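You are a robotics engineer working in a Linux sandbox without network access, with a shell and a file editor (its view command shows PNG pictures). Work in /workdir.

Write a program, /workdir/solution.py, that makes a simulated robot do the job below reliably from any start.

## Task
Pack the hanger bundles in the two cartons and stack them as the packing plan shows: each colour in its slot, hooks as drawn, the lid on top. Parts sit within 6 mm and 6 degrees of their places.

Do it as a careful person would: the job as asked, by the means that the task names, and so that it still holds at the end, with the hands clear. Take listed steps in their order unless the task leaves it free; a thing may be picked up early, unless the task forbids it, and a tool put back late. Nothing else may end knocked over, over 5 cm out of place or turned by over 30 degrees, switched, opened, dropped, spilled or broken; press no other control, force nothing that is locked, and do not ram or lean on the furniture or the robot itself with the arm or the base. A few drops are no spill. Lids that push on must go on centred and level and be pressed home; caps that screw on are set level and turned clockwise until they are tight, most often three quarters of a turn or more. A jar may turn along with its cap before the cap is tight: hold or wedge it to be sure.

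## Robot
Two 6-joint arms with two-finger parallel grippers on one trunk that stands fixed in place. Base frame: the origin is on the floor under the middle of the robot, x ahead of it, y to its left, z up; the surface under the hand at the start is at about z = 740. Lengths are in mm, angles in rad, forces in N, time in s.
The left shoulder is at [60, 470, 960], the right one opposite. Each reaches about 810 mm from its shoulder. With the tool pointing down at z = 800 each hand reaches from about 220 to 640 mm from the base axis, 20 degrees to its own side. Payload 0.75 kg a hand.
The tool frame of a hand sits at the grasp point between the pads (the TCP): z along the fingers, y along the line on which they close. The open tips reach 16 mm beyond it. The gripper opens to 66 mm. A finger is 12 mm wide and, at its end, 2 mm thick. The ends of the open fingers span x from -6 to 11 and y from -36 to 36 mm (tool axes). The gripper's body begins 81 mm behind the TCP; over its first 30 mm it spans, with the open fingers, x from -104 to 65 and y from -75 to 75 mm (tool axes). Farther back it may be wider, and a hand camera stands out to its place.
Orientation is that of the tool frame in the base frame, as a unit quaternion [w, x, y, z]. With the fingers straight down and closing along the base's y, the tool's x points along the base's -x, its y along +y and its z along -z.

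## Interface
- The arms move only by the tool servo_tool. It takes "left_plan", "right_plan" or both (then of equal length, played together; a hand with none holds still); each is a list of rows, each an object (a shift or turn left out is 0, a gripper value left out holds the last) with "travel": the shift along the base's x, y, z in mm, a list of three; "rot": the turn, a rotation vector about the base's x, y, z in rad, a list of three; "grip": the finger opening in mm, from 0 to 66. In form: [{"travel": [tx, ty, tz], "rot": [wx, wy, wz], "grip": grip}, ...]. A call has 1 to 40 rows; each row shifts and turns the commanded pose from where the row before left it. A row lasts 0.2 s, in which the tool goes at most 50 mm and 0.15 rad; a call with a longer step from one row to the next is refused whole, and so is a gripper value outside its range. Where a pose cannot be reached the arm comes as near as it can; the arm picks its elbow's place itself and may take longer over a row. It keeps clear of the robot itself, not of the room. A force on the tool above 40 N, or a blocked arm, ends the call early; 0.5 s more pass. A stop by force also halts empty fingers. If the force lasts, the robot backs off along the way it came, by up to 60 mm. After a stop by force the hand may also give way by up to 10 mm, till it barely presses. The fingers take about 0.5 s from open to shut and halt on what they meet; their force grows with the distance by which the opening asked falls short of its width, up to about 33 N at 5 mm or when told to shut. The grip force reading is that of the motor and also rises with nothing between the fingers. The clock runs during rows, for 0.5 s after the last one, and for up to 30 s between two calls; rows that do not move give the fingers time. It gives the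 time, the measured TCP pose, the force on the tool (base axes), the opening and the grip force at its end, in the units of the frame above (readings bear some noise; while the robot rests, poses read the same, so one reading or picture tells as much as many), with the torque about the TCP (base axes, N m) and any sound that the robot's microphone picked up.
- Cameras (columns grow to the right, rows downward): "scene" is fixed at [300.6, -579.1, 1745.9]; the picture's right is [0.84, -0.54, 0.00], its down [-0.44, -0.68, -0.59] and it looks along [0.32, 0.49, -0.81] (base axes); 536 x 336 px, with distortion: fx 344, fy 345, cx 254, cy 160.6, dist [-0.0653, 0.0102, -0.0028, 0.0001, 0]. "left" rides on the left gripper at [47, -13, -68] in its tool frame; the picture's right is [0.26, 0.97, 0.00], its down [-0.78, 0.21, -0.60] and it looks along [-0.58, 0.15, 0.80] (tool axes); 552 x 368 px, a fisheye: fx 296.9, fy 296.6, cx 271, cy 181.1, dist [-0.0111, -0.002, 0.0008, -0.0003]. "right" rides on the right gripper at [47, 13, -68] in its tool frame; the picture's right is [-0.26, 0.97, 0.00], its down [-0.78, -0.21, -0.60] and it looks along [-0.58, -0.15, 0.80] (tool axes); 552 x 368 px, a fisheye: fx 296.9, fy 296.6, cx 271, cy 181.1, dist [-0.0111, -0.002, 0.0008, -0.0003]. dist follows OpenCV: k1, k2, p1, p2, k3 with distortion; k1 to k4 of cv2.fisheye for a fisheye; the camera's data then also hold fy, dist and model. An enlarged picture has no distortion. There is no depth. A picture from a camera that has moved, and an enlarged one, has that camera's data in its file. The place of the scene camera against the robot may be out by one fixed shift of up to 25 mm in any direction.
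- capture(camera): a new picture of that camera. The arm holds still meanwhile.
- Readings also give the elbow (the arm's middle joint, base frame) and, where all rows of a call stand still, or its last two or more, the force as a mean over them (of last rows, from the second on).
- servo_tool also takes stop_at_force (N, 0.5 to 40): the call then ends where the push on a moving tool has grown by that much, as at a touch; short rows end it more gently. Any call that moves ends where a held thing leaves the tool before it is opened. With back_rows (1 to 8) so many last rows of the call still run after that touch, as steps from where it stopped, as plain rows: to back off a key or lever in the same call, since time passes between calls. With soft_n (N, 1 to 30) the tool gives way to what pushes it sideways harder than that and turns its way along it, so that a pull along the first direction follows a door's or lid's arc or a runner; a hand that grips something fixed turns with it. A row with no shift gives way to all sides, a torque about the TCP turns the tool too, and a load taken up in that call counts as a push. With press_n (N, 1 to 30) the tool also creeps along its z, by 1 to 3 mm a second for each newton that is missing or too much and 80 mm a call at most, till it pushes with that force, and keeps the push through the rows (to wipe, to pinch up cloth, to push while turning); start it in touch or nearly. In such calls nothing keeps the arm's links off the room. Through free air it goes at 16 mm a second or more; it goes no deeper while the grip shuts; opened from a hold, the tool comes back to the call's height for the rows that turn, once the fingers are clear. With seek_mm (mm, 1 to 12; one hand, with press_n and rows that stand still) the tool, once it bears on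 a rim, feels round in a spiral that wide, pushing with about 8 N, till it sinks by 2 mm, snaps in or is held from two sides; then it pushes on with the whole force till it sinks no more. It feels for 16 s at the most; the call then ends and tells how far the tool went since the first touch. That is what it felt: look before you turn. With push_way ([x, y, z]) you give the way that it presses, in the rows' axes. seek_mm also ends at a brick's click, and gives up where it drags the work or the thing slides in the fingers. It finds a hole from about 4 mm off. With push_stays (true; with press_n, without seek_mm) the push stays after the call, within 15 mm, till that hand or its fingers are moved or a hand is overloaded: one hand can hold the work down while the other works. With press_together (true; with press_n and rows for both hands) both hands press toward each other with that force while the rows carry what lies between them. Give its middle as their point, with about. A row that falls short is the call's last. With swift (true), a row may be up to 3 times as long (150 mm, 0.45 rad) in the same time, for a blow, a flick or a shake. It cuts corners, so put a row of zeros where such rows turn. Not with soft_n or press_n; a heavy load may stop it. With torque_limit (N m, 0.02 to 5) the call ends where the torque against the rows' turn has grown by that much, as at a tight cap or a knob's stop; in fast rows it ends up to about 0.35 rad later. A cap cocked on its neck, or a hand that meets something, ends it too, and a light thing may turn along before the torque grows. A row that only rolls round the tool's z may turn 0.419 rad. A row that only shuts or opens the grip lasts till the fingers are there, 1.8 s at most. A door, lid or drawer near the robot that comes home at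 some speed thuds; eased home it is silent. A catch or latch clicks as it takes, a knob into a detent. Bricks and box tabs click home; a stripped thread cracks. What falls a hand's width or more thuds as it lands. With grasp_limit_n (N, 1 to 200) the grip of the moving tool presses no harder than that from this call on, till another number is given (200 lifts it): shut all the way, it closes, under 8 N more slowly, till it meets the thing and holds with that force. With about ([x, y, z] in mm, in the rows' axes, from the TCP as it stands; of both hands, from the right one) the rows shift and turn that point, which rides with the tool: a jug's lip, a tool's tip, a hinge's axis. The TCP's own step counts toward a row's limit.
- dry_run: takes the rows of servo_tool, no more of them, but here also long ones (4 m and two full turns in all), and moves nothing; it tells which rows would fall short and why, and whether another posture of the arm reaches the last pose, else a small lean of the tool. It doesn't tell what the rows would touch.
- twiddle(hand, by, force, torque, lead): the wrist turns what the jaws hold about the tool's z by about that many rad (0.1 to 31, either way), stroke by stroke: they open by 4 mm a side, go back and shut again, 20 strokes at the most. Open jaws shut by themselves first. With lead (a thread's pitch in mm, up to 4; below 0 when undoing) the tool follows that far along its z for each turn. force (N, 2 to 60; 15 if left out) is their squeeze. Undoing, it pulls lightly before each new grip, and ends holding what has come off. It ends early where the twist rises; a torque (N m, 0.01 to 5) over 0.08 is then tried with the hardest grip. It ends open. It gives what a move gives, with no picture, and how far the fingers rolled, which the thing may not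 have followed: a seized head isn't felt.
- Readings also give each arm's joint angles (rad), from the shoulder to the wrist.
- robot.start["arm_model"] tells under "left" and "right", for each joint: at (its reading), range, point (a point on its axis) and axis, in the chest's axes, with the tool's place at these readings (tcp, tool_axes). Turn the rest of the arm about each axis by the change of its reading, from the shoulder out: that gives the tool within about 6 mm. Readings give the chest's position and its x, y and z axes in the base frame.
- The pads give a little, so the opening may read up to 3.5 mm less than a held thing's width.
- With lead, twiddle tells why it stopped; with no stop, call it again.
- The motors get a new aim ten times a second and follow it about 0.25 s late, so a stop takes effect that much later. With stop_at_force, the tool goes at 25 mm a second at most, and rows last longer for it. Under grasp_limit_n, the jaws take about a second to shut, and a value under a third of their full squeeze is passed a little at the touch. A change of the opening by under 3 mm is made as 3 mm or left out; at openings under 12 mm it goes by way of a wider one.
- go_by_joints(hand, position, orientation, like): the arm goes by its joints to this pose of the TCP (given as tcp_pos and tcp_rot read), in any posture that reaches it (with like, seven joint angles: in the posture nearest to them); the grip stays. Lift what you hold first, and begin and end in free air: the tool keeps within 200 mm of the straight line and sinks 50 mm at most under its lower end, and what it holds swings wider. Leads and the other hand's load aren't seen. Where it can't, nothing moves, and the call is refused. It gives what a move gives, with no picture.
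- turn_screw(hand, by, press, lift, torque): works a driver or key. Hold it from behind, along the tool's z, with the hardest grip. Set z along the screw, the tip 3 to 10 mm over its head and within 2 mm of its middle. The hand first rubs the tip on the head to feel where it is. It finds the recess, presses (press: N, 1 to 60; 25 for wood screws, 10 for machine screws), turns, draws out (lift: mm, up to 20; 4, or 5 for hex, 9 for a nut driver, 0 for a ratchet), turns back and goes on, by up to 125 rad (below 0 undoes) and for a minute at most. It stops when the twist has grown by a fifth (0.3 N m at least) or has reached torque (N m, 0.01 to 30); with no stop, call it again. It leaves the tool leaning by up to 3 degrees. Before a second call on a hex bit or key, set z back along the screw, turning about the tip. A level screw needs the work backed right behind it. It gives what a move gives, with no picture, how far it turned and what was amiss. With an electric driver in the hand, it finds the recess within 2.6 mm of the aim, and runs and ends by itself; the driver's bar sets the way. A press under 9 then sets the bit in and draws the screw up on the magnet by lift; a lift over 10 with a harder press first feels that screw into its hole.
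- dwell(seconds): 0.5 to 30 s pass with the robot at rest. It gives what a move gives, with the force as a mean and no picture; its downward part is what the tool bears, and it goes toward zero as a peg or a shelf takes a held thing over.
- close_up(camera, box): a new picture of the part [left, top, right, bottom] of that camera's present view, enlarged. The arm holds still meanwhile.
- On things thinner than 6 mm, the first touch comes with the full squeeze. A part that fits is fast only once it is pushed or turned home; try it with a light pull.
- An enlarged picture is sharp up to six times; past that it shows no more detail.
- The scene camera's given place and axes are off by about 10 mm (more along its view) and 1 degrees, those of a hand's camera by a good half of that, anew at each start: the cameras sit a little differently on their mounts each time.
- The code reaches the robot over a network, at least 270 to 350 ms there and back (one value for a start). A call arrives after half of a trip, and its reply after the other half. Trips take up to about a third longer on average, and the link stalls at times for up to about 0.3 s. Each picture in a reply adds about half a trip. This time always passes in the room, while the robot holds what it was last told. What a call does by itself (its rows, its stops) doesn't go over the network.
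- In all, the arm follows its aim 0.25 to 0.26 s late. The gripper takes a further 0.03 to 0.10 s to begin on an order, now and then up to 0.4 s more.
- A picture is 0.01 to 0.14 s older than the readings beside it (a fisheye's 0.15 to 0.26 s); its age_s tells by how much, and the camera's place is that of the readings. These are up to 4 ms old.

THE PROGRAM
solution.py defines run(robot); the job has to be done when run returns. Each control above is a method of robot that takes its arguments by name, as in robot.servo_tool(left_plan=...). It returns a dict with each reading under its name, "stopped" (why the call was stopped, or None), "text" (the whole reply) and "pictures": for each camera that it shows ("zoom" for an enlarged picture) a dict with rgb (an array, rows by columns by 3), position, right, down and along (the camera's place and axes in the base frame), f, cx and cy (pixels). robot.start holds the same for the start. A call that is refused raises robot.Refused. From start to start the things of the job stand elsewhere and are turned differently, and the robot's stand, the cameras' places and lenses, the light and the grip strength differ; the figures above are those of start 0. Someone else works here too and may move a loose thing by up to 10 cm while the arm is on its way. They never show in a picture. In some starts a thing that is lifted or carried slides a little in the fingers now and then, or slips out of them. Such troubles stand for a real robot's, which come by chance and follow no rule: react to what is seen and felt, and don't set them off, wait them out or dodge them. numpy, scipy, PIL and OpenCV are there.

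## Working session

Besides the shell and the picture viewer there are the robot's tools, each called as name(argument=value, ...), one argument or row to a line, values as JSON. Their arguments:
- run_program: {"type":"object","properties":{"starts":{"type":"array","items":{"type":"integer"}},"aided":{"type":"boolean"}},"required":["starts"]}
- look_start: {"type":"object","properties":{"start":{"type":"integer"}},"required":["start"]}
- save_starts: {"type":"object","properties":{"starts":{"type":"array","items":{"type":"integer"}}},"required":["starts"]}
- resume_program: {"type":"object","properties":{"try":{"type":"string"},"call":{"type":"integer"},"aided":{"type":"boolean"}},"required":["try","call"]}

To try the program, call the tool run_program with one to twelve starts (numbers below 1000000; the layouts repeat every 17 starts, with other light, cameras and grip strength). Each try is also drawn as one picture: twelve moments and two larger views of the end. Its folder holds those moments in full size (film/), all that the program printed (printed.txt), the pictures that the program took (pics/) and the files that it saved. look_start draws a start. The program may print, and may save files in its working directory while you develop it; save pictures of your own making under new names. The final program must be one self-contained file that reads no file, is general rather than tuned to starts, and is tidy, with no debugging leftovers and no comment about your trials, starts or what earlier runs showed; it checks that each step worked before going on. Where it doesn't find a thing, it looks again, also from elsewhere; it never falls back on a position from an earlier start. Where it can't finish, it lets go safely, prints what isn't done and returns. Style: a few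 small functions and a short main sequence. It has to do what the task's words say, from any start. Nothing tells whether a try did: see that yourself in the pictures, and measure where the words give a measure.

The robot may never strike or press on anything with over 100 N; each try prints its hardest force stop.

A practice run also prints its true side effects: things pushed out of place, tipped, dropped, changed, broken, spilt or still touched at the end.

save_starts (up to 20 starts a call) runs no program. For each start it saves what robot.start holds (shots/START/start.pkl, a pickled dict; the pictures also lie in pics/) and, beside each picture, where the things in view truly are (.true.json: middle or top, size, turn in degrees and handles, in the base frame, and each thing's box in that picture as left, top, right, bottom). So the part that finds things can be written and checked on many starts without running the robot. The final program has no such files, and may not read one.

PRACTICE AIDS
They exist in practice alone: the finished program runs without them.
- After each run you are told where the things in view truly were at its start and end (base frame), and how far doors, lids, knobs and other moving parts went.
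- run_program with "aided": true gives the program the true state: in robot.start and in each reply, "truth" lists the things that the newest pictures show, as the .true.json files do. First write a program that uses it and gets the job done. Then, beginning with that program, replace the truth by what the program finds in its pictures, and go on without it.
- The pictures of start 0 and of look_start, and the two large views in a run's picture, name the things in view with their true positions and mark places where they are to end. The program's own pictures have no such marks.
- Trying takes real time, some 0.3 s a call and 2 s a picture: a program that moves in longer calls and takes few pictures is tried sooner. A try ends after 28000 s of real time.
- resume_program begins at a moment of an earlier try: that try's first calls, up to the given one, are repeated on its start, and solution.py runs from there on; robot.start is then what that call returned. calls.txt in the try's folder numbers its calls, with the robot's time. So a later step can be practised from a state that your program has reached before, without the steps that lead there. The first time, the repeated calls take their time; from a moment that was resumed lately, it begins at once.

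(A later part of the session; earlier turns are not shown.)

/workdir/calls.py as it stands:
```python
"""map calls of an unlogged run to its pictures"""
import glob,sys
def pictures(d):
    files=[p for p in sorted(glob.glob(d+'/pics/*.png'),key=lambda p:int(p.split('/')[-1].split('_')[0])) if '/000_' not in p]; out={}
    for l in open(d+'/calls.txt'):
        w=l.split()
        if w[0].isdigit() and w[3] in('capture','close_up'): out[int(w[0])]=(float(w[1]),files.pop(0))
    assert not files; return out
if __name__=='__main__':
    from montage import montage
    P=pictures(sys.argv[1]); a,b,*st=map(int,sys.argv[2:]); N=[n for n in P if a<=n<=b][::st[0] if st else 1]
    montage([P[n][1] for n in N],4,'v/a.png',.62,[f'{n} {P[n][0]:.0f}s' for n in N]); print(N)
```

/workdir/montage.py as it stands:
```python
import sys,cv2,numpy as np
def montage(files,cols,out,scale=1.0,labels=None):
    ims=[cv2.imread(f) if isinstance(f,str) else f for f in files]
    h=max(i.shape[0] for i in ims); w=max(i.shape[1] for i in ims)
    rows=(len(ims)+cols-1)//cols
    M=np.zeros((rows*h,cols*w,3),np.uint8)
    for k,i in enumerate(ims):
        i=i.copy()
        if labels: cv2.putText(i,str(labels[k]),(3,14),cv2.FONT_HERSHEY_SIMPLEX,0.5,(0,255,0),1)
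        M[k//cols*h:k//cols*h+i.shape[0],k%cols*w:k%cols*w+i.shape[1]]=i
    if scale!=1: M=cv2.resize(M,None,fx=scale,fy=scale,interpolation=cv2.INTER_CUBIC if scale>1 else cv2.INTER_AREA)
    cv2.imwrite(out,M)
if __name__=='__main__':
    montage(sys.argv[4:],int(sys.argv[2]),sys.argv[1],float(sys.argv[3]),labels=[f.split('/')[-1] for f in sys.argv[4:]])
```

View /workdir/v/verall_a.png

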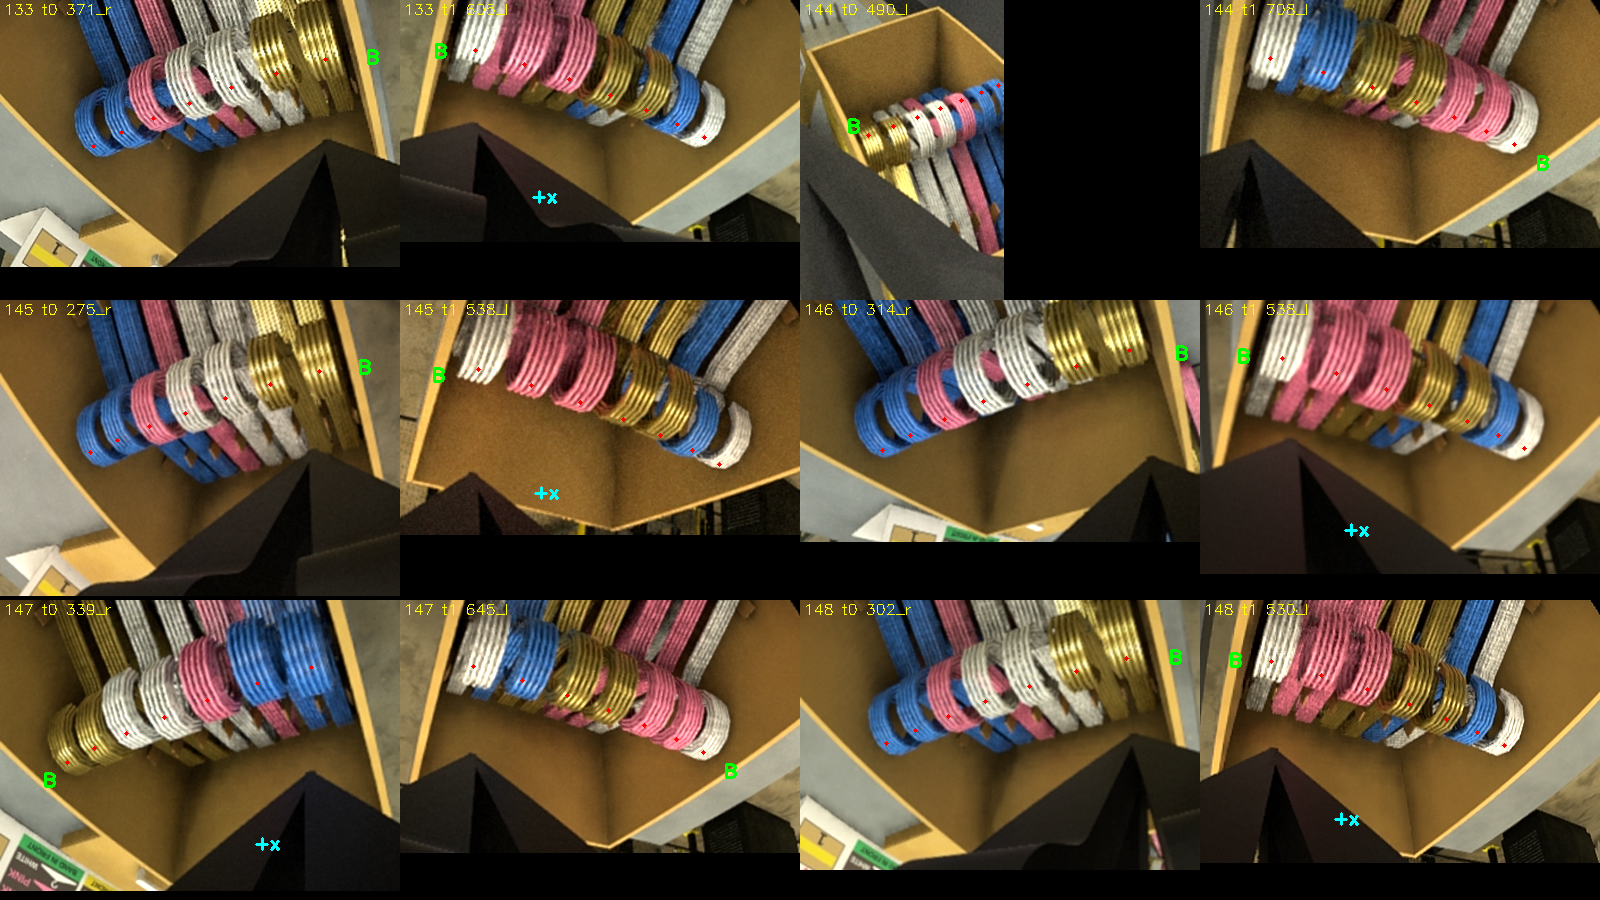

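View /workdir/v/verall_b.png

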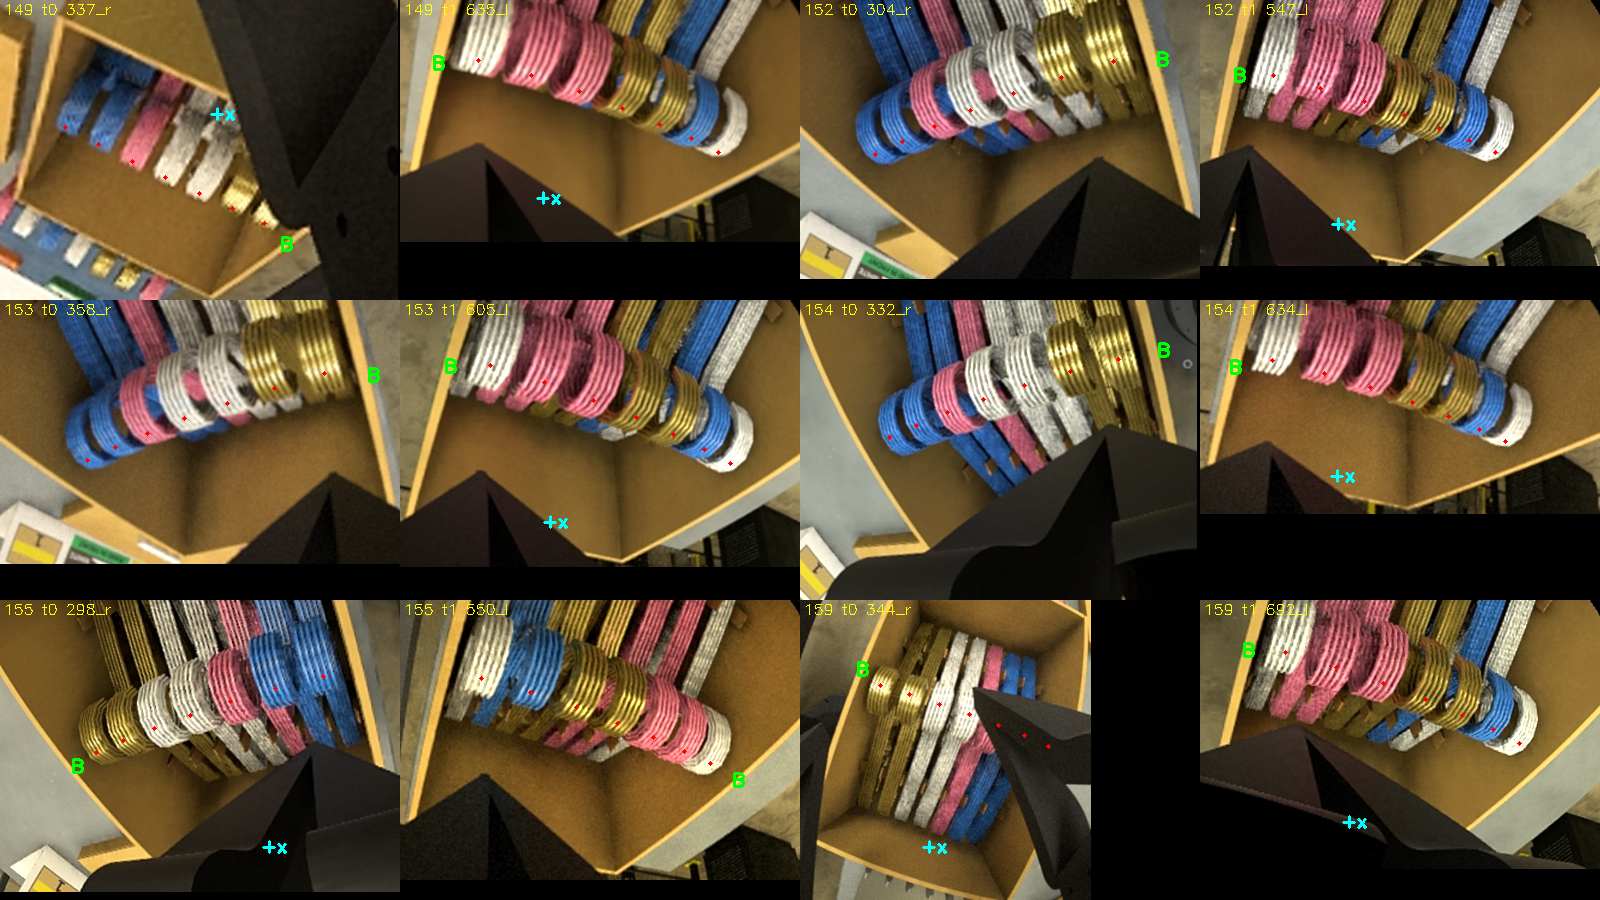

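```bash
cd /workdir; for s in 147 149 159; do echo $s; awk '$4=="close_up" && p=="close_up"{printf "%s(%ss) ", $1,$2} {p=$4}' runs/044_start$s/calls.txt; echo; done
```

```text
147
4(12.0s) 70(185.2s) 91(221.2s) 
149
4(11.4s) 293(562.9s) 
159
4(11.5s) 73(178.2s) 318(612.5s) 
```

```bash
cd /workdir; export OMP_NUM_THREADS=1; python3 - <<'E'
from calls import pictures
from montage import montage
F=[];L=[]
for s,a,b in((147,78,94),(149,280,297),(159,304,321)):
    P=pictures(f'runs/044_start{s}'); N=[n for n in P if a<=n<=b][-8:]
    F+=[P[n][1] for n in N]; L+=[f'{s}: {n} {P[n][0]:.0f}s' for n in N]; print(s,N)
montage(F,4,'v/a.png',.62,L)
E
```

```text
147 [78, 90, 91, 93]
149 [280, 281, 283, 285, 292, 293, 295, 297]
159 [304, 308, 309, 317, 318, 320]
```

View /workdir/v/a.png

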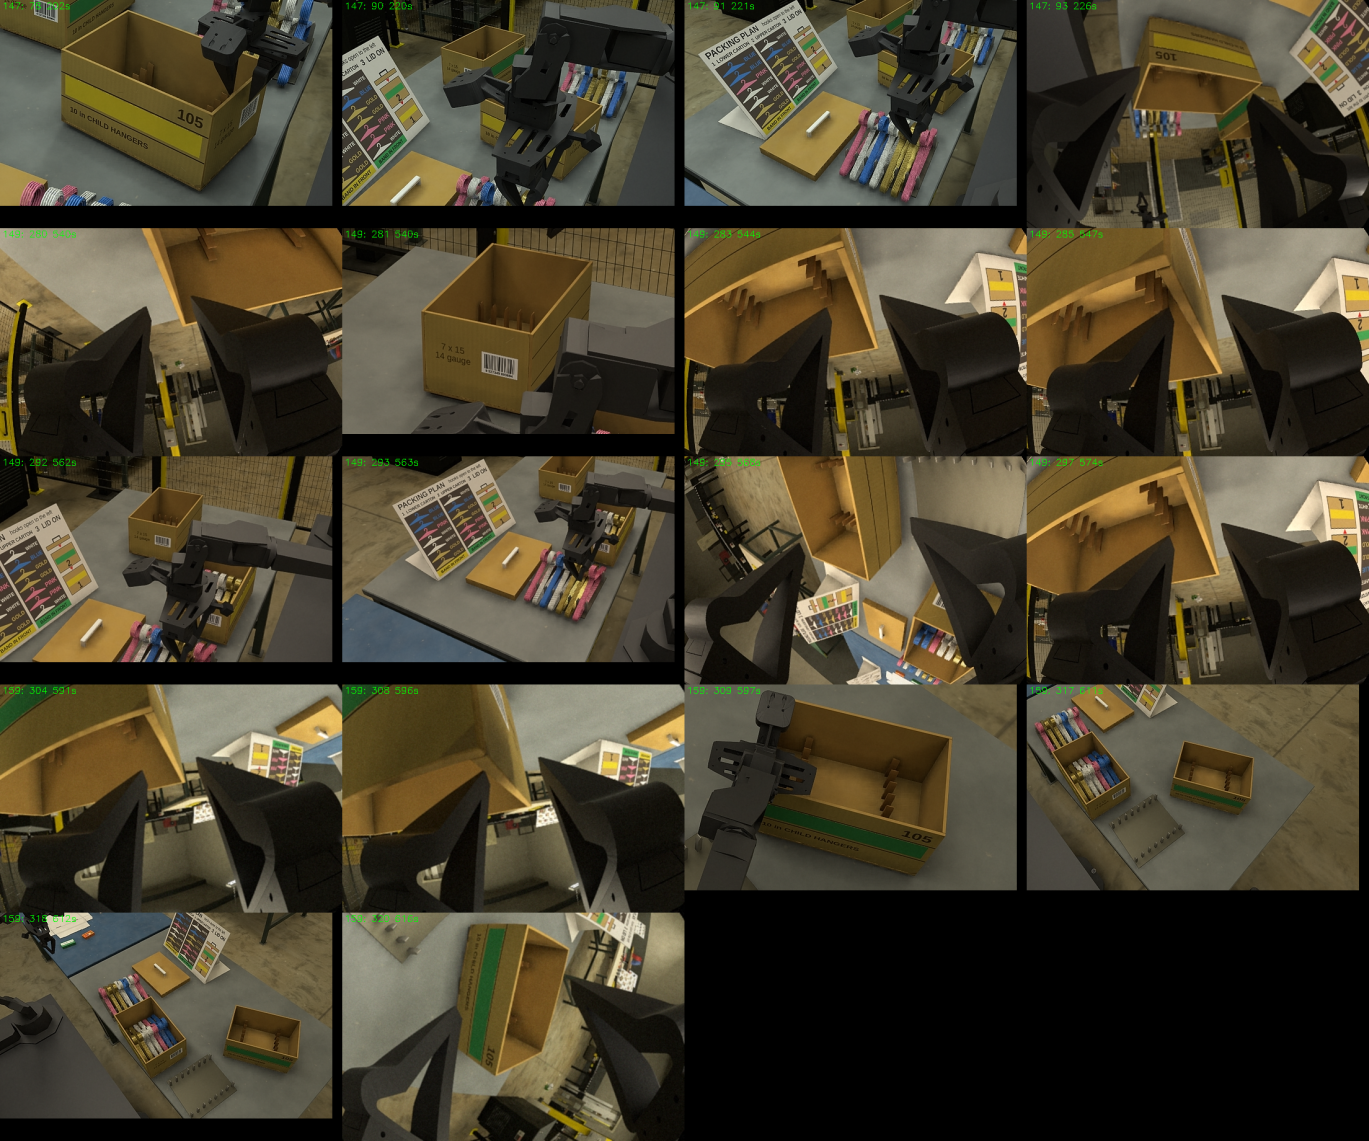

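```bash
cd /workdir; sed -n '76,92p' runs/044_start147/calls.txt | tr '\n' ';'; echo; sed -n '284,294p' runs/044_start149/calls.txt | tr '\n' ';'; echo; sed -n '303,319p' runs/044_start159/calls.txt | tr '\n' ';'; echo; sed -n '/^def run/,$p' solution.py
```

```text
76 201.2 s servo_tool;77 201.5 s capture;78 202.1 s close_up;79 203.5 s servo_tool;80 204.5 s servo_tool;81 205.6 s servo_tool;82 206.9 s servo_tool;83 207.9 s servo_tool;84 208.9 s servo_tool;85 210.1 s servo_tool;86 212.3 s servo_tool;87 213.7 s servo_tool;88 215.5 s servo_tool;89 219.7 s servo_tool;90 220.0 s close_up;91 221.2 s close_up;92 226.2 s servo_tool;
284 546.9 s servo_tool;285 547.2 s capture;286 548.8 s servo_tool;287 550.0 s servo_tool;288 552.8 s servo_tool;289 554.2 s servo_tool;290 557.2 s servo_tool;291 561.3 s servo_tool;292 561.6 s close_up;293 562.9 s close_up;294 567.5 s servo_tool;
303 591.0 s servo_tool;304 591.3 s capture;305 592.7 s servo_tool;306 593.9 s servo_tool;307 596.0 s servo_tool;308 596.4 s capture;309 597.0 s close_up;310 598.6 s servo_tool;311 599.7 s servo_tool;312 600.9 s servo_tool;313 603.2 s servo_tool;314 604.6 s servo_tool;315 607.0 s servo_tool;316 611.1 s servo_tool;317 611.4 s close_up;318 612.5 s close_up;319 616.1 s servo_tool;
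def run(robot):
    scene = Scene(robot)
    packer = Packer(scene)
    to_do = ['packing the lower carton', 'stacking the cartons', 'packing the upper carton', 'putting the lid on']
    try:
        do_job(scene, packer, to_do)
    except (Trouble, robot.Refused) as trouble:
        print(f'Not done: {", ".join(to_do)} ({trouble})')
        packer.let_go()
    for arm in scene.arms:
        with suppress(Trouble):
            scene.park(arm)
```

```bash
cd /workdir; cmp solution.py final_d.py && echo same
```

```text
same
```

run_program(
  starts=[150,151,156,157,158,160,164,167,170,171,172,176],
)

```text
start 150: the program ran to its end; ended at 995 s after 512 calls; force stops 0; side effects: none; picture: runs/045_start150/film.png
truly, at the start (base frame, mm): yellow banded carton middle [517.0, 49.0, 816.0], turned -5.0 degrees; green banded carton middle [706.0, -291.0, 816.0], turned 129.0 degrees; carton lid middle [648.0, 386.0, 765.0], turned -88.0 degrees; gold hanger bundle middle [370.0, -300.0, 808.0], turned -94.0 degrees; gold hanger bundle middle [374.0, 407.0, 808.0], turned -97.0 degrees; white hanger bundle middle [457.0, -306.0, 808.0], turned -94.0 degrees; white hanger bundle middle [461.0, 397.0, 808.0], turned 83.0 degrees; pink hanger bundle middle [317.0, 414.0, 808.0], turned -97.0 degrees; blue hanger bundle middle [312.0, -295.0, 808.0], turned -94.0 degrees; blue hanger bundle middle [428.0, -304.0, 808.0], turned -94.0 degrees; white hanger bundle middle [403.0, 404.0, 808.0], turned -97.0 degrees; pink hanger bundle middle [486.0, -308.0, 808.0], turned -94.0 degrees; pink hanger bundle middle [489.0, 394.0, 808.0], turned -97.0 degrees; gold hanger bundle middle [345.0, 411.0, 808.0], turned 83.0 degrees; gold hanger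 bundle middle [399.0, -302.0, 808.0], turned 86.0 degrees; blue hanger bundle middle [432.0, 401.0, 808.0], turned -97.0 degrees
truly, at the end (base frame, mm): yellow banded carton middle [362.0, 27.0, 816.0], turned -90.0 degrees; green banded carton middle [361.0, 28.0, 960.0], turned -90.0 degrees; carton lid middle [363.0, 29.0, 1039.0], turned -90.0 degrees; gold hanger bundle middle [386.0, 27.0, 961.0], turned -90.0 degrees; white hanger bundle middle [434.0, 28.0, 961.0], turned -90.0 degrees; pink hanger bundle middle [314.0, 31.0, 961.0], turned -89.0 degrees; white hanger bundle middle [290.0, 29.0, 961.0], turned -90.0 degrees; pink hanger bundle middle [338.0, 29.0, 961.0], turned -90.0 degrees; gold hanger bundle middle [361.0, 29.0, 961.0], turned -90.0 degrees; blue hanger bundle middle [409.0, 29.0, 961.0], turned -91.0 degrees; bundle holder middle [403.0, 404.0, 766.0], turned -97.0 degrees; bundle holder middle [399.0, -302.0, 766.0], turned -94.0 degrees
the white bundle has slid in the fingers: trying again

start 151: the program ran to its end; ended at 1111 s after 580 calls; force stops 0; side effects: none; picture: runs/045_start151/film.png
truly, at the start (base frame, mm): yellow banded carton middle [424.0, -28.0, 816.0], turned -36.0 degrees; green banded carton middle [626.0, -378.0, 816.0], turned -92.0 degrees; carton lid middle [597.0, 305.0, 765.0], turned -91.0 degrees; gold hanger bundle middle [307.0, -337.0, 808.0], turned -90.0 degrees; gold hanger bundle middle [321.0, 295.0, 808.0], turned -80.0 degrees; white hanger bundle middle [394.0, -337.0, 808.0], turned -90.0 degrees; white hanger bundle middle [407.0, 310.0, 808.0], turned 100.0 degrees; pink hanger bundle middle [264.0, 285.0, 808.0], turned -80.0 degrees;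 blue hanger bundle middle [249.0, -337.0, 808.0], turned -90.0 degrees; blue hanger bundle middle [365.0, -337.0, 808.0], turned -90.0 degrees; white hanger bundle middle [350.0, 300.0, 808.0], turned -80.0 degrees; pink hanger bundle middle [423.0, -336.0, 808.0], turned -90.0 degrees; pink hanger bundle middle [435.0, 315.0, 808.0], turned -80.0 degrees; gold hanger bundle middle [292.0, 290.0, 808.0], turned 100.0 degrees; gold hanger bundle middle [336.0, -337.0, 808.0], turned 90.0 degrees; blue hanger bundle middle [378.0, 305.0, 808.0], turned -80.0 degrees
truly, at the end (base frame, mm): yellow banded carton middle [304.0, -2.0, 816.0], turned 91.0 degrees; green banded carton middle [304.0, -2.0, 960.0], turned 91.0 degrees; carton lid middle [303.0, -1.0, 1039.0], turned -89.0 degrees; bundle holder middle [336.0, -337.0, 766.0], turned -90.0 degrees; bundle holder middle [350.0, 300.0, 766.0], turned -80.0 degrees
the gold bundle has slid in the fingers: trying again

start 156: the program ran to its end; ended at 1155 s after 568 calls; force stops 0; side effects: none; picture: runs/045_start156/film.png
truly, at the start (base frame, mm): yellow banded carton middle [456.0, 11.0, 816.0], turned -171.0 degrees; green banded carton middle [615.0, -340.0, 816.0], turned -103.0 degrees; carton lid middle [605.0, 307.0, 765.0], turned -96.0 degrees; gold hanger bundle middle [320.0, -321.0, 808.0], turned -85.0 degrees; gold hanger bundle middle [318.0, 327.0, 808.0], turned -100.0 degrees; white hanger bundle middle [407.0, -313.0, 808.0], turned -85.0 degrees; white hanger bundle middle [404.0, 311.0, 808.0], turned 80.0 degrees; pink hanger bundle middle [261.0, 337.0, 808.0], turned -100.0 degrees; blue hanger bundle middle [262.0, -326.0, 808.0], turned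 -85.0 degrees; blue hanger bundle middle [378.0, -316.0, 808.0], turned -85.0 degrees; white hanger bundle middle [347.0, 321.0, 808.0], turned -100.0 degrees; pink hanger bundle middle [436.0, -310.0, 808.0], turned -85.0 degrees; pink hanger bundle middle [432.0, 306.0, 808.0], turned -100.0 degrees; gold hanger bundle middle [290.0, 332.0, 808.0], turned 80.0 degrees; gold hanger bundle middle [349.0, -318.0, 808.0], turned 95.0 degrees; blue hanger bundle middle [375.0, 316.0, 808.0], turned -100.0 degrees
truly, at the end (base frame, mm): yellow banded carton middle [311.0, 5.0, 816.0], turned 91.0 degrees; green banded carton middle [311.0, 6.0, 960.0], turned 91.0 degrees; carton lid middle [311.0, 8.0, 1039.0], turned -89.0 degrees; bundle holder middle [347.0, 321.0, 766.0], turned -100.0 degrees; bundle holder middle [349.0, -318.0, 766.0], turned -85.0 degrees
the blue bundle does not go in: trying again

start 157: the program ran to its end; ended at 934 s after 471 calls; force stops 0; side effects: none; picture: runs/045_start157/film.png
truly, at the start (base frame, mm): yellow banded carton middle [584.0, 103.0, 816.0], turned -2.0 degrees; green banded carton middle [753.0, -178.0, 816.0], turned -77.0 degrees; carton lid middle [704.0, 407.0, 765.0], turned -82.0 degrees; gold hanger bundle middle [430.0, -251.0, 808.0], turned -83.0 degrees; gold hanger bundle middle [417.0, 370.0, 808.0], turned -94.0 degrees; white hanger bundle middle [517.0, -241.0, 808.0], turned -83.0 degrees; white hanger bundle middle [504.0, 363.0, 808.0], turned 86.0 degrees; pink hanger bundle middle [359.0, 374.0, 808.0], turned -94.0 degrees; blue hanger bundle middle [373.0, -258.0, 808.0], turned -83.0 degrees; blue hanger bundle middle [488.0, -244.0, 808.0],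 turned -83.0 degrees; white hanger bundle middle [446.0, 367.0, 808.0], turned -94.0 degrees; pink hanger bundle middle [545.0, -238.0, 808.0], turned -83.0 degrees; pink hanger bundle middle [533.0, 361.0, 808.0], turned -94.0 degrees; gold hanger bundle middle [388.0, 372.0, 808.0], turned 86.0 degrees; gold hanger bundle middle [459.0, -248.0, 808.0], turned 97.0 degrees; blue hanger bundle middle [475.0, 365.0, 808.0], turned -94.0 degrees
truly, at the end (base frame, mm): yellow banded carton middle [404.0, 49.0, 816.0], turned -90.0 degrees; green banded carton middle [403.0, 49.0, 960.0], turned -90.0 degrees; carton lid middle [405.0, 51.0, 1039.0], turned -90.0 degrees; bundle holder middle [446.0, 367.0, 766.0], turned -94.0 degrees

start 158: the program ran to its end; ended at 1618 s after 744 calls; force stops 0; side effects: none; picture: runs/045_start158/film.png
truly, at the start (base frame, mm): yellow banded carton middle [484.0, -94.0, 816.0], turned -21.0 degrees; green banded carton middle [687.0, -405.0, 816.0], turned 172.0 degrees; carton lid middle [586.0, 222.0, 765.0], turned -87.0 degrees; gold hanger bundle middle [369.0, -380.0, 808.0], turned -89.0 degrees; gold hanger bundle middle [327.0, 204.0, 808.0], turned -89.0 degrees; white hanger bundle middle [456.0, -379.0, 808.0], turned -89.0 degrees; white hanger bundle middle [414.0, 205.0, 808.0], turned 91.0 degrees; pink hanger bundle middle [269.0, 203.0, 808.0], turned -89.0 degrees; blue hanger bundle middle [311.0, -381.0, 808.0], turned -89.0 degrees; blue hanger bundle middle [427.0, -380.0, 808.0], turned -89.0 degrees; white hanger bundle middle [356.0, 204.0, 808.0], turned -89.0 degrees; pink hanger bundle middle [485.0, -379.0, 808.0], turned -89.0 degrees; pink hanger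 bundle middle [443.0, 205.0, 808.0], turned -89.0 degrees; gold hanger bundle middle [298.0, 203.0, 808.0], turned 91.0 degrees; gold hanger bundle middle [398.0, -380.0, 808.0], turned 91.0 degrees; blue hanger bundle middle [385.0, 204.0, 808.0], turned -89.0 degrees
truly, at the end (base frame, mm): yellow banded carton middle [324.0, -86.0, 816.0], turned -89.0 degrees; green banded carton middle [324.0, -86.0, 960.0], turned -89.0 degrees; carton lid middle [586.0, 222.0, 765.0], turned -87.0 degrees; gold hanger bundle middle [327.0, 204.0, 808.0], turned -89.0 degrees; white hanger bundle middle [414.0, 205.0, 808.0], turned 91.0 degrees; pink hanger bundle middle [269.0, 203.0, 808.0], turned -89.0 degrees; white hanger bundle middle [356.0, 204.0, 808.0], turned -89.0 degrees; pink hanger bundle middle [443.0, 205.0, 808.0], turned -89.0 degrees; gold hanger bundle middle [298.0, 203.0, 808.0], turned 91.0 degrees; blue hanger bundle middle [385.0, 204.0, 808.0], turned -89.0 degrees; bundle holder middle [398.0, -380.0, 766.0], turned -89.0 degrees
Not done: packing the upper carton, putting the lid on (cannot make out the lid)

start 160: the program ran to its end; ended at 1790 s after 842 calls; force stops 0; side effects: none; picture: runs/045_start160/film.png
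truly, at the start (base frame, mm): yellow banded carton middle [660.0, -105.0, 816.0], turned 11.0 degrees; green banded carton middle [688.0, -475.0, 816.0], turned -145.0 degrees; carton lid middle [597.0, 217.0, 765.0], turned -91.0 degrees; gold hanger bundle middle [316.0, -275.0, 808.0], turned -96.0 degrees; gold hanger bundle middle [319.0, 158.0, 808.0], turned -80.0 degrees; white hanger bundle middle [402.0, -283.0, 808.0], turned -96.0 degrees; white hanger bundle middle [405.0, 172.0, 808.0], turned 100.0 degrees; pink hanger bundle middle [262.0, 148.0, 808.0], turned -80.0 degrees; blue hanger bundle middle [258.0, -269.0, 808.0], turned -96.0 degrees; blue hanger bundle middle [373.0, -280.0, 808.0], turned -96.0 degrees; white hanger bundle middle [348.0, 163.0, 808.0], turned -80.0 degrees; pink hanger bundle middle [431.0, -286.0, 808.0], turned -96.0 degrees; pink hanger bundle middle [434.0, 177.0, 808.0], turned -80.0 degrees; gold hanger bundle middle [291.0, 153.0, 808.0], turned 100.0 degrees; gold hanger bundle middle [344.0, -277.0, 808.0], turned 84.0 degrees; blue hanger bundle middle [377.0, 168.0, 808.0], turned -80.0 degrees
truly, at the end (base frame, mm): yellow banded carton middle [629.0, -224.0, 816.0], turned -170.0 degrees; green banded carton middle [629.0, -224.0, 960.0], turned -170.0 degrees; carton lid middle [629.0, -222.0, 1039.0], turned -170.0 degrees; gold hanger bundle middle [632.0, -248.0, 961.0], turned -170.0 degrees; white hanger bundle middle [641.0, -295.0, 961.0], turned -170.0 degrees; pink hanger bundle middle [624.0, -200.0, 961.0], turned -170.0 degrees; gold hanger bundle middle [629.0, -225.0, 961.0], turned -170.0 degrees; blue hanger bundle middle [638.0, -271.0, 961.0], turned -170.0 degrees; bundle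 holder middle [344.0, -277.0, 766.0], turned -96.0 degrees

start 164: the program ran to its end; ended at 1095 s after 546 calls; force stops 0; side effects: none; picture: runs/045_start164/film.png
truly, at the start (base frame, mm): yellow banded carton middle [497.0, 29.0, 816.0], turned 169.0 degrees; green banded carton middle [777.0, -282.0, 816.0], turned -97.0 degrees; carton lid middle [632.0, 384.0, 765.0], turned -90.0 degrees; gold hanger bundle middle [347.0, -346.0, 808.0], turned -89.0 degrees; gold hanger bundle middle [370.0, 353.0, 808.0], turned -87.0 degrees; white hanger bundle middle [434.0, -345.0, 808.0], turned -89.0 degrees; white hanger bundle middle [457.0, 358.0, 808.0], turned 93.0 degrees; pink hanger bundle middle [312.0, 350.0, 808.0], turned -87.0 degrees; blue hanger bundle middle [289.0, -346.0, 808.0], turned -89.0 degrees; blue hanger bundle middle [405.0, -345.0, 808.0], turned -89.0 degrees; white hanger bundle middle [399.0, 354.0, 808.0], turned -87.0 degrees; pink hanger bundle middle [463.0, -345.0, 808.0], turned -89.0 degrees; pink hanger bundle middle [486.0, 359.0, 808.0], turned -87.0 degrees; gold hanger bundle middle [341.0, 351.0, 808.0], turned 93.0 degrees; gold hanger bundle middle [376.0, -346.0, 808.0], turned 91.0 degrees; blue hanger bundle middle [428.0, 356.0, 808.0], turned -87.0 degrees
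truly, at the end (base frame, mm): yellow banded carton middle [350.0, 48.0, 816.0], turned 90.0 degrees; green banded carton middle [350.0, 48.0, 960.0], turned 90.0 degrees; carton lid middle [351.0, 47.0, 1039.0], turned -90.0 degrees; bundle holder middle [376.0, -346.0, 766.0], turned -89.0 degrees; bundle holder middle [399.0, 354.0, 766.0], turned -87.0 degrees

start 167: the program ran to its end; ended at 918 s after 465 calls; force stops 0; side effects: none; picture: runs/045_start167/film.png
truly, at the start (base frame, mm): yellow banded carton middle [517.0, 49.0, 816.0], turned -5.0 degrees; green banded carton middle [706.0, -291.0, 816.0], turned 129.0 degrees; carton lid middle [648.0, 386.0, 765.0], turned -88.0 degrees; gold hanger bundle middle [370.0, -300.0, 808.0], turned -94.0 degrees; gold hanger bundle middle [374.0, 407.0, 808.0], turned -97.0 degrees; white hanger bundle middle [457.0, -306.0, 808.0], turned -94.0 degrees; white hanger bundle middle [461.0, 397.0, 808.0], turned 83.0 degrees; pink hanger bundle middle [317.0, 414.0, 808.0], turned -97.0 degrees; blue hanger bundle middle [312.0, -296.0, 808.0], turned -94.0 degrees; blue hanger bundle middle [428.0, -304.0, 808.0], turned -94.0 degrees; white hanger bundle middle [403.0, 404.0, 808.0], turned -97.0 degrees; pink hanger bundle middle [486.0, -308.0, 808.0], turned -94.0 degrees; pink hanger bundle middle [489.0, 394.0, 808.0], turned -97.0 degrees; gold hanger bundle middle [345.0, 411.0, 808.0], turned 83.0 degrees; gold hanger bundle middle [399.0, -302.0, 808.0], turned 86.0 degrees; blue hanger bundle middle [432.0, 401.0, 808.0], turned -97.0 degrees
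truly, at the end (base frame, mm): yellow banded carton middle [367.0, 25.0, 816.0], turned -90.0 degrees; green banded carton middle [368.0, 26.0, 960.0], turned -90.0 degrees; carton lid middle [367.0, 26.0, 1039.0], turned -90.0 degrees; gold hanger bundle middle [393.0, 28.0, 961.0], turned -90.0 degrees; white hanger bundle middle [441.0, 25.0, 961.0], turned -90.0 degrees; pink hanger bundle middle [319.0, 26.0, 961.0], turned -90.0 degrees; white hanger bundle middle [296.0, 28.0, 961.0], turned -90.0 degrees; pink hanger bundle middle [344.0, 26.0, 961.0], turned -91.0 degrees; gold hanger bundle middle [368.0, 28.0, 961.0], turned -91.0 degrees; blue hanger bundle middle [417.0, 28.0, 961.0], turned -90.0 degrees; bundle holder middle [403.0, 404.0, 766.0], turned -97.0 degrees; bundle holder middle [399.0, -302.0, 766.0], turned -94.0 degrees

start 170: the program ran to its end; ended at 1003 s after 548 calls; force stops 0; side effects: none; picture: runs/045_start170/film.png
truly, at the start (base frame, mm): yellow banded carton middle [590.0, 69.0, 816.0], turned -27.0 degrees; green banded carton middle [794.0, -288.0, 816.0], turned 55.0 degrees; carton lid middle [690.0, 390.0, 765.0], turned -90.0 degrees; gold hanger bundle middle [427.0, -243.0, 808.0], turned -86.0 degrees; gold hanger bundle middle [415.0, 412.0, 808.0], turned -100.0 degrees; white hanger bundle middle [514.0, -236.0, 808.0], turned -86.0 degrees; white hanger bundle middle [501.0, 397.0, 808.0], turned 80.0 degrees; pink hanger bundle middle [358.0, 422.0, 808.0], turned -100.0 degrees; blue hanger bundle middle [369.0, -248.0, 808.0], turned -86.0 degrees; blue hanger bundle middle [485.0, -239.0, 808.0], turned -86.0 degrees; white hanger bundle middle [444.0, 407.0,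 808.0], turned -100.0 degrees; pink hanger bundle middle [543.0, -234.0, 808.0], turned -86.0 degrees; pink hanger bundle middle [530.0, 392.0, 808.0], turned -100.0 degrees; gold hanger bundle middle [387.0, 417.0, 808.0], turned 80.0 degrees; gold hanger bundle middle [456.0, -241.0, 808.0], turned 94.0 degrees; blue hanger bundle middle [473.0, 402.0, 808.0], turned -100.0 degrees
truly, at the end (base frame, mm): yellow banded carton middle [397.0, 57.0, 816.0], turned -90.0 degrees; green banded carton middle [397.0, 56.0, 960.0], turned -90.0 degrees; carton lid middle [398.0, 56.0, 1039.0], turned -91.0 degrees; bundle holder middle [444.0, 407.0, 766.0], turned -100.0 degrees

start 171: the program ran to its end; ended at 1380 s after 718 calls; force stops 0; side effects: none; picture: runs/045_start171/film.png
truly, at the start (base frame, mm): yellow banded carton middle [410.0, -49.0, 816.0], turned 1.0 degrees; green banded carton middle [675.0, -346.0, 816.0], turned 66.0 degrees; carton lid middle [646.0, 253.0, 765.0], turned -95.0 degrees; gold hanger bundle middle [352.0, -350.0, 808.0], turned -91.0 degrees; gold hanger bundle middle [364.0, 233.0, 808.0], turned -95.0 degrees; white hanger bundle middle [439.0, -352.0, 808.0], turned -91.0 degrees; white hanger bundle middle [450.0, 225.0, 808.0], turned 85.0 degrees; pink hanger bundle middle [306.0, 238.0, 808.0], turned -95.0 degrees; blue hanger bundle middle [294.0, -349.0, 808.0], turned -91.0 degrees; blue hanger bundle middle [410.0, -351.0, 808.0], turned -91.0 degrees; white hanger bundle middle [393.0, 230.0, 808.0], turned -95.0 degrees; pink hanger bundle middle [468.0, -352.0, 808.0], turned -91.0 degrees; pink hanger bundle middle [479.0, 223.0, 808.0], turned -95.0 degrees;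 gold hanger bundle middle [335.0, 235.0, 808.0], turned 85.0 degrees; gold hanger bundle middle [381.0, -350.0, 808.0], turned 89.0 degrees; blue hanger bundle middle [422.0, 228.0, 808.0], turned -95.0 degrees
truly, at the end (base frame, mm): yellow banded carton middle [349.0, -61.0, 816.0], turned -90.0 degrees; green banded carton middle [349.0, -60.0, 960.0], turned -90.0 degrees; carton lid middle [349.0, -61.0, 1039.0], turned -90.0 degrees; bundle holder middle [381.0, -350.0, 766.0], turned -91.0 degrees
the lower carton is not seen where it should be: trying again
the gold bundle does not go in: trying again
the pink bundle has slid in the fingers: trying again

start 172: the program ran to its end; ended at 1559 s after 717 calls; force stops 0; side effects: none; picture: runs/045_start172/film.png
truly, at the start (base frame, mm): yellow banded carton middle [460.0, 22.0, 816.0], turned 168.0 degrees; green banded carton middle [752.0, -280.0, 816.0], turned 154.0 degrees; carton lid middle [589.0, 387.0, 765.0], turned -91.0 degrees; gold hanger bundle middle [351.0, -293.0, 808.0], turned -90.0 degrees; gold hanger bundle middle [311.0, 397.0, 808.0], turned -82.0 degrees; white hanger bundle middle [438.0, -294.0, 808.0], turned -90.0 degrees; white hanger bundle middle [397.0, 410.0, 808.0], turned 98.0 degrees; pink hanger bundle middle [253.0, 388.0, 808.0], turned -82.0 degrees; blue hanger bundle middle [293.0, -293.0, 808.0], turned -90.0 degrees; blue hanger bundle middle [409.0, -294.0, 808.0], turned -90.0 degrees; white hanger bundle middle [340.0, 401.0, 808.0], turned -82.0 degrees; pink hanger bundle middle [467.0, -294.0, 808.0], turned -90.0 degrees; pink hanger bundle middle [426.0, 414.0, 808.0], turned -82.0 degrees; gold hanger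 bundle middle [282.0, 393.0, 808.0], turned 98.0 degrees; gold hanger bundle middle [380.0, -293.0, 808.0], turned 90.0 degrees; blue hanger bundle middle [368.0, 405.0, 808.0], turned -82.0 degrees
truly, at the end (base frame, mm): yellow banded carton middle [311.0, 45.0, 816.0], turned 90.0 degrees; green banded carton middle [311.0, 45.0, 960.0], turned 90.0 degrees; carton lid middle [312.0, 44.0, 1039.0], turned -90.0 degrees; bundle holder middle [340.0, 401.0, 766.0], turned -82.0 degrees; bundle holder middle [380.0, -293.0, 766.0], turned -90.0 degrees
the lid is not seen where it should be: trying again
the lid is not in the hand: trying again
the lid is not seen where it should be: trying again
the lid is not seen where it should be: trying again

start 176: the program ran to its end; ended at 904 s after 490 calls; force stops 0; side effects: none; picture: runs/045_start176/film.png
truly, at the start (base frame, mm): yellow banded carton middle [537.0, 116.0, 816.0], turned -14.0 degrees; green banded carton middle [755.0, -236.0, 816.0], turned -59.0 degrees; carton lid middle [705.0, 433.0, 765.0], turned -91.0 degrees; gold hanger bundle middle [409.0, -195.0, 808.0], turned -96.0 degrees; gold hanger bundle middle [428.0, 415.0, 808.0], turned -97.0 degrees; white hanger bundle middle [495.0, -205.0, 808.0], turned -96.0 degrees; white hanger bundle middle [514.0, 404.0, 808.0], turned 83.0 degrees; pink hanger bundle middle [370.0, 422.0, 808.0], turned -97.0 degrees; blue hanger bundle middle [351.0, -189.0, 808.0], turned -96.0 degrees; blue hanger bundle middle [466.0, -202.0, 808.0], turned -96.0 degrees; white hanger bundle middle [456.0, 411.0, 808.0], turned -97.0 degrees; pink hanger bundle middle [524.0, -208.0, 808.0], turned -96.0 degrees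; pink hanger bundle middle [543.0, 400.0, 808.0], turned -97.0 degrees; gold hanger bundle middle [399.0, 418.0, 808.0], turned 83.0 degrees; gold hanger bundle middle [438.0, -198.0, 808.0], turned 84.0 degrees; blue hanger bundle middle [485.0, 407.0, 808.0], turned -97.0 degrees
truly, at the end (base frame, mm): yellow banded carton middle [413.0, 98.0, 816.0], turned -96.0 degrees; green banded carton middle [413.0, 99.0, 960.0], turned -96.0 degrees; carton lid middle [413.0, 101.0, 1039.0], turned -96.0 degrees; bundle holder middle [456.0, 411.0, 766.0], turned -97.0 degrees
```

```bash
cd /workdir && ls runs/045_start158/ && cat runs/045_start158/printed.txt && wc -l runs/045_start158/calls.txt && tail -60 runs/045_start158/calls.txt | cut -c1-200
```

```text
calls.txt
film
film.png
pics
printed.txt
solution.py
Not done: packing the upper carton, putting the lid on (cannot make out the lid)
744 runs/045_start158/calls.txt
685 1477.5 s capture
686 1478.6 s close_up
687 1484.3 s servo_tool
688 1484.6 s capture
689 1485.8 s close_up
690 1491.8 s servo_tool
691 1492.2 s capture
692 1493.3 s close_up
693 1499.0 s servo_tool
694 1499.3 s capture
695 1500.4 s close_up
696 1505.2 s servo_tool
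697 1505.6 s capture
698 1506.7 s close_up
699 1514.1 s servo_tool
700 1514.4 s close_up
701 1515.4 s close_up
702 1519.7 s servo_tool
703 1520.0 s capture
704 1521.1 s close_up
705 1525.9 s servo_tool
706 1526.2 s capture
707 1527.3 s close_up
708 1532.5 s servo_tool
709 1532.8 s capture
710 1534.0 s close_up
711 1540.0 s servo_tool
712 1540.4 s capture
713 1541.6 s close_up
714 1549.7 s servo_tool
715 1550.0 s capture
716 1551.2 s close_up
717 1555.8 s servo_tool
718 1556.2 s capture
719 1557.3 s close_up
720 1561.6 s servo_tool
721 1561.9 s capture
722 1563.1 s close_up
723 1568.7 s servo_tool
724 1569.0 s capture
725 1570.1 s close_up
726 1577.0 s servo_tool
727 1577.3 s capture
728 1578.5 s close_up
729 1585.1 s servo_tool
730 1585.4 s capture
731 1586.4 s close_up
732 1593.9 s servo_tool
733 1594.2 s capture
734 1595.3 s close_up
735 1600.0 s servo_tool
736 1600.3 s capture
737 1601.4 s close_up
738 1605.3 s servo_tool
739 1605.6 s capture
740 1606.8 s close_up
741 1610.6 s servo_tool
742 1611.0 s capture
743 1612.1 s close_up
744 1617.8 s servo_tool
```

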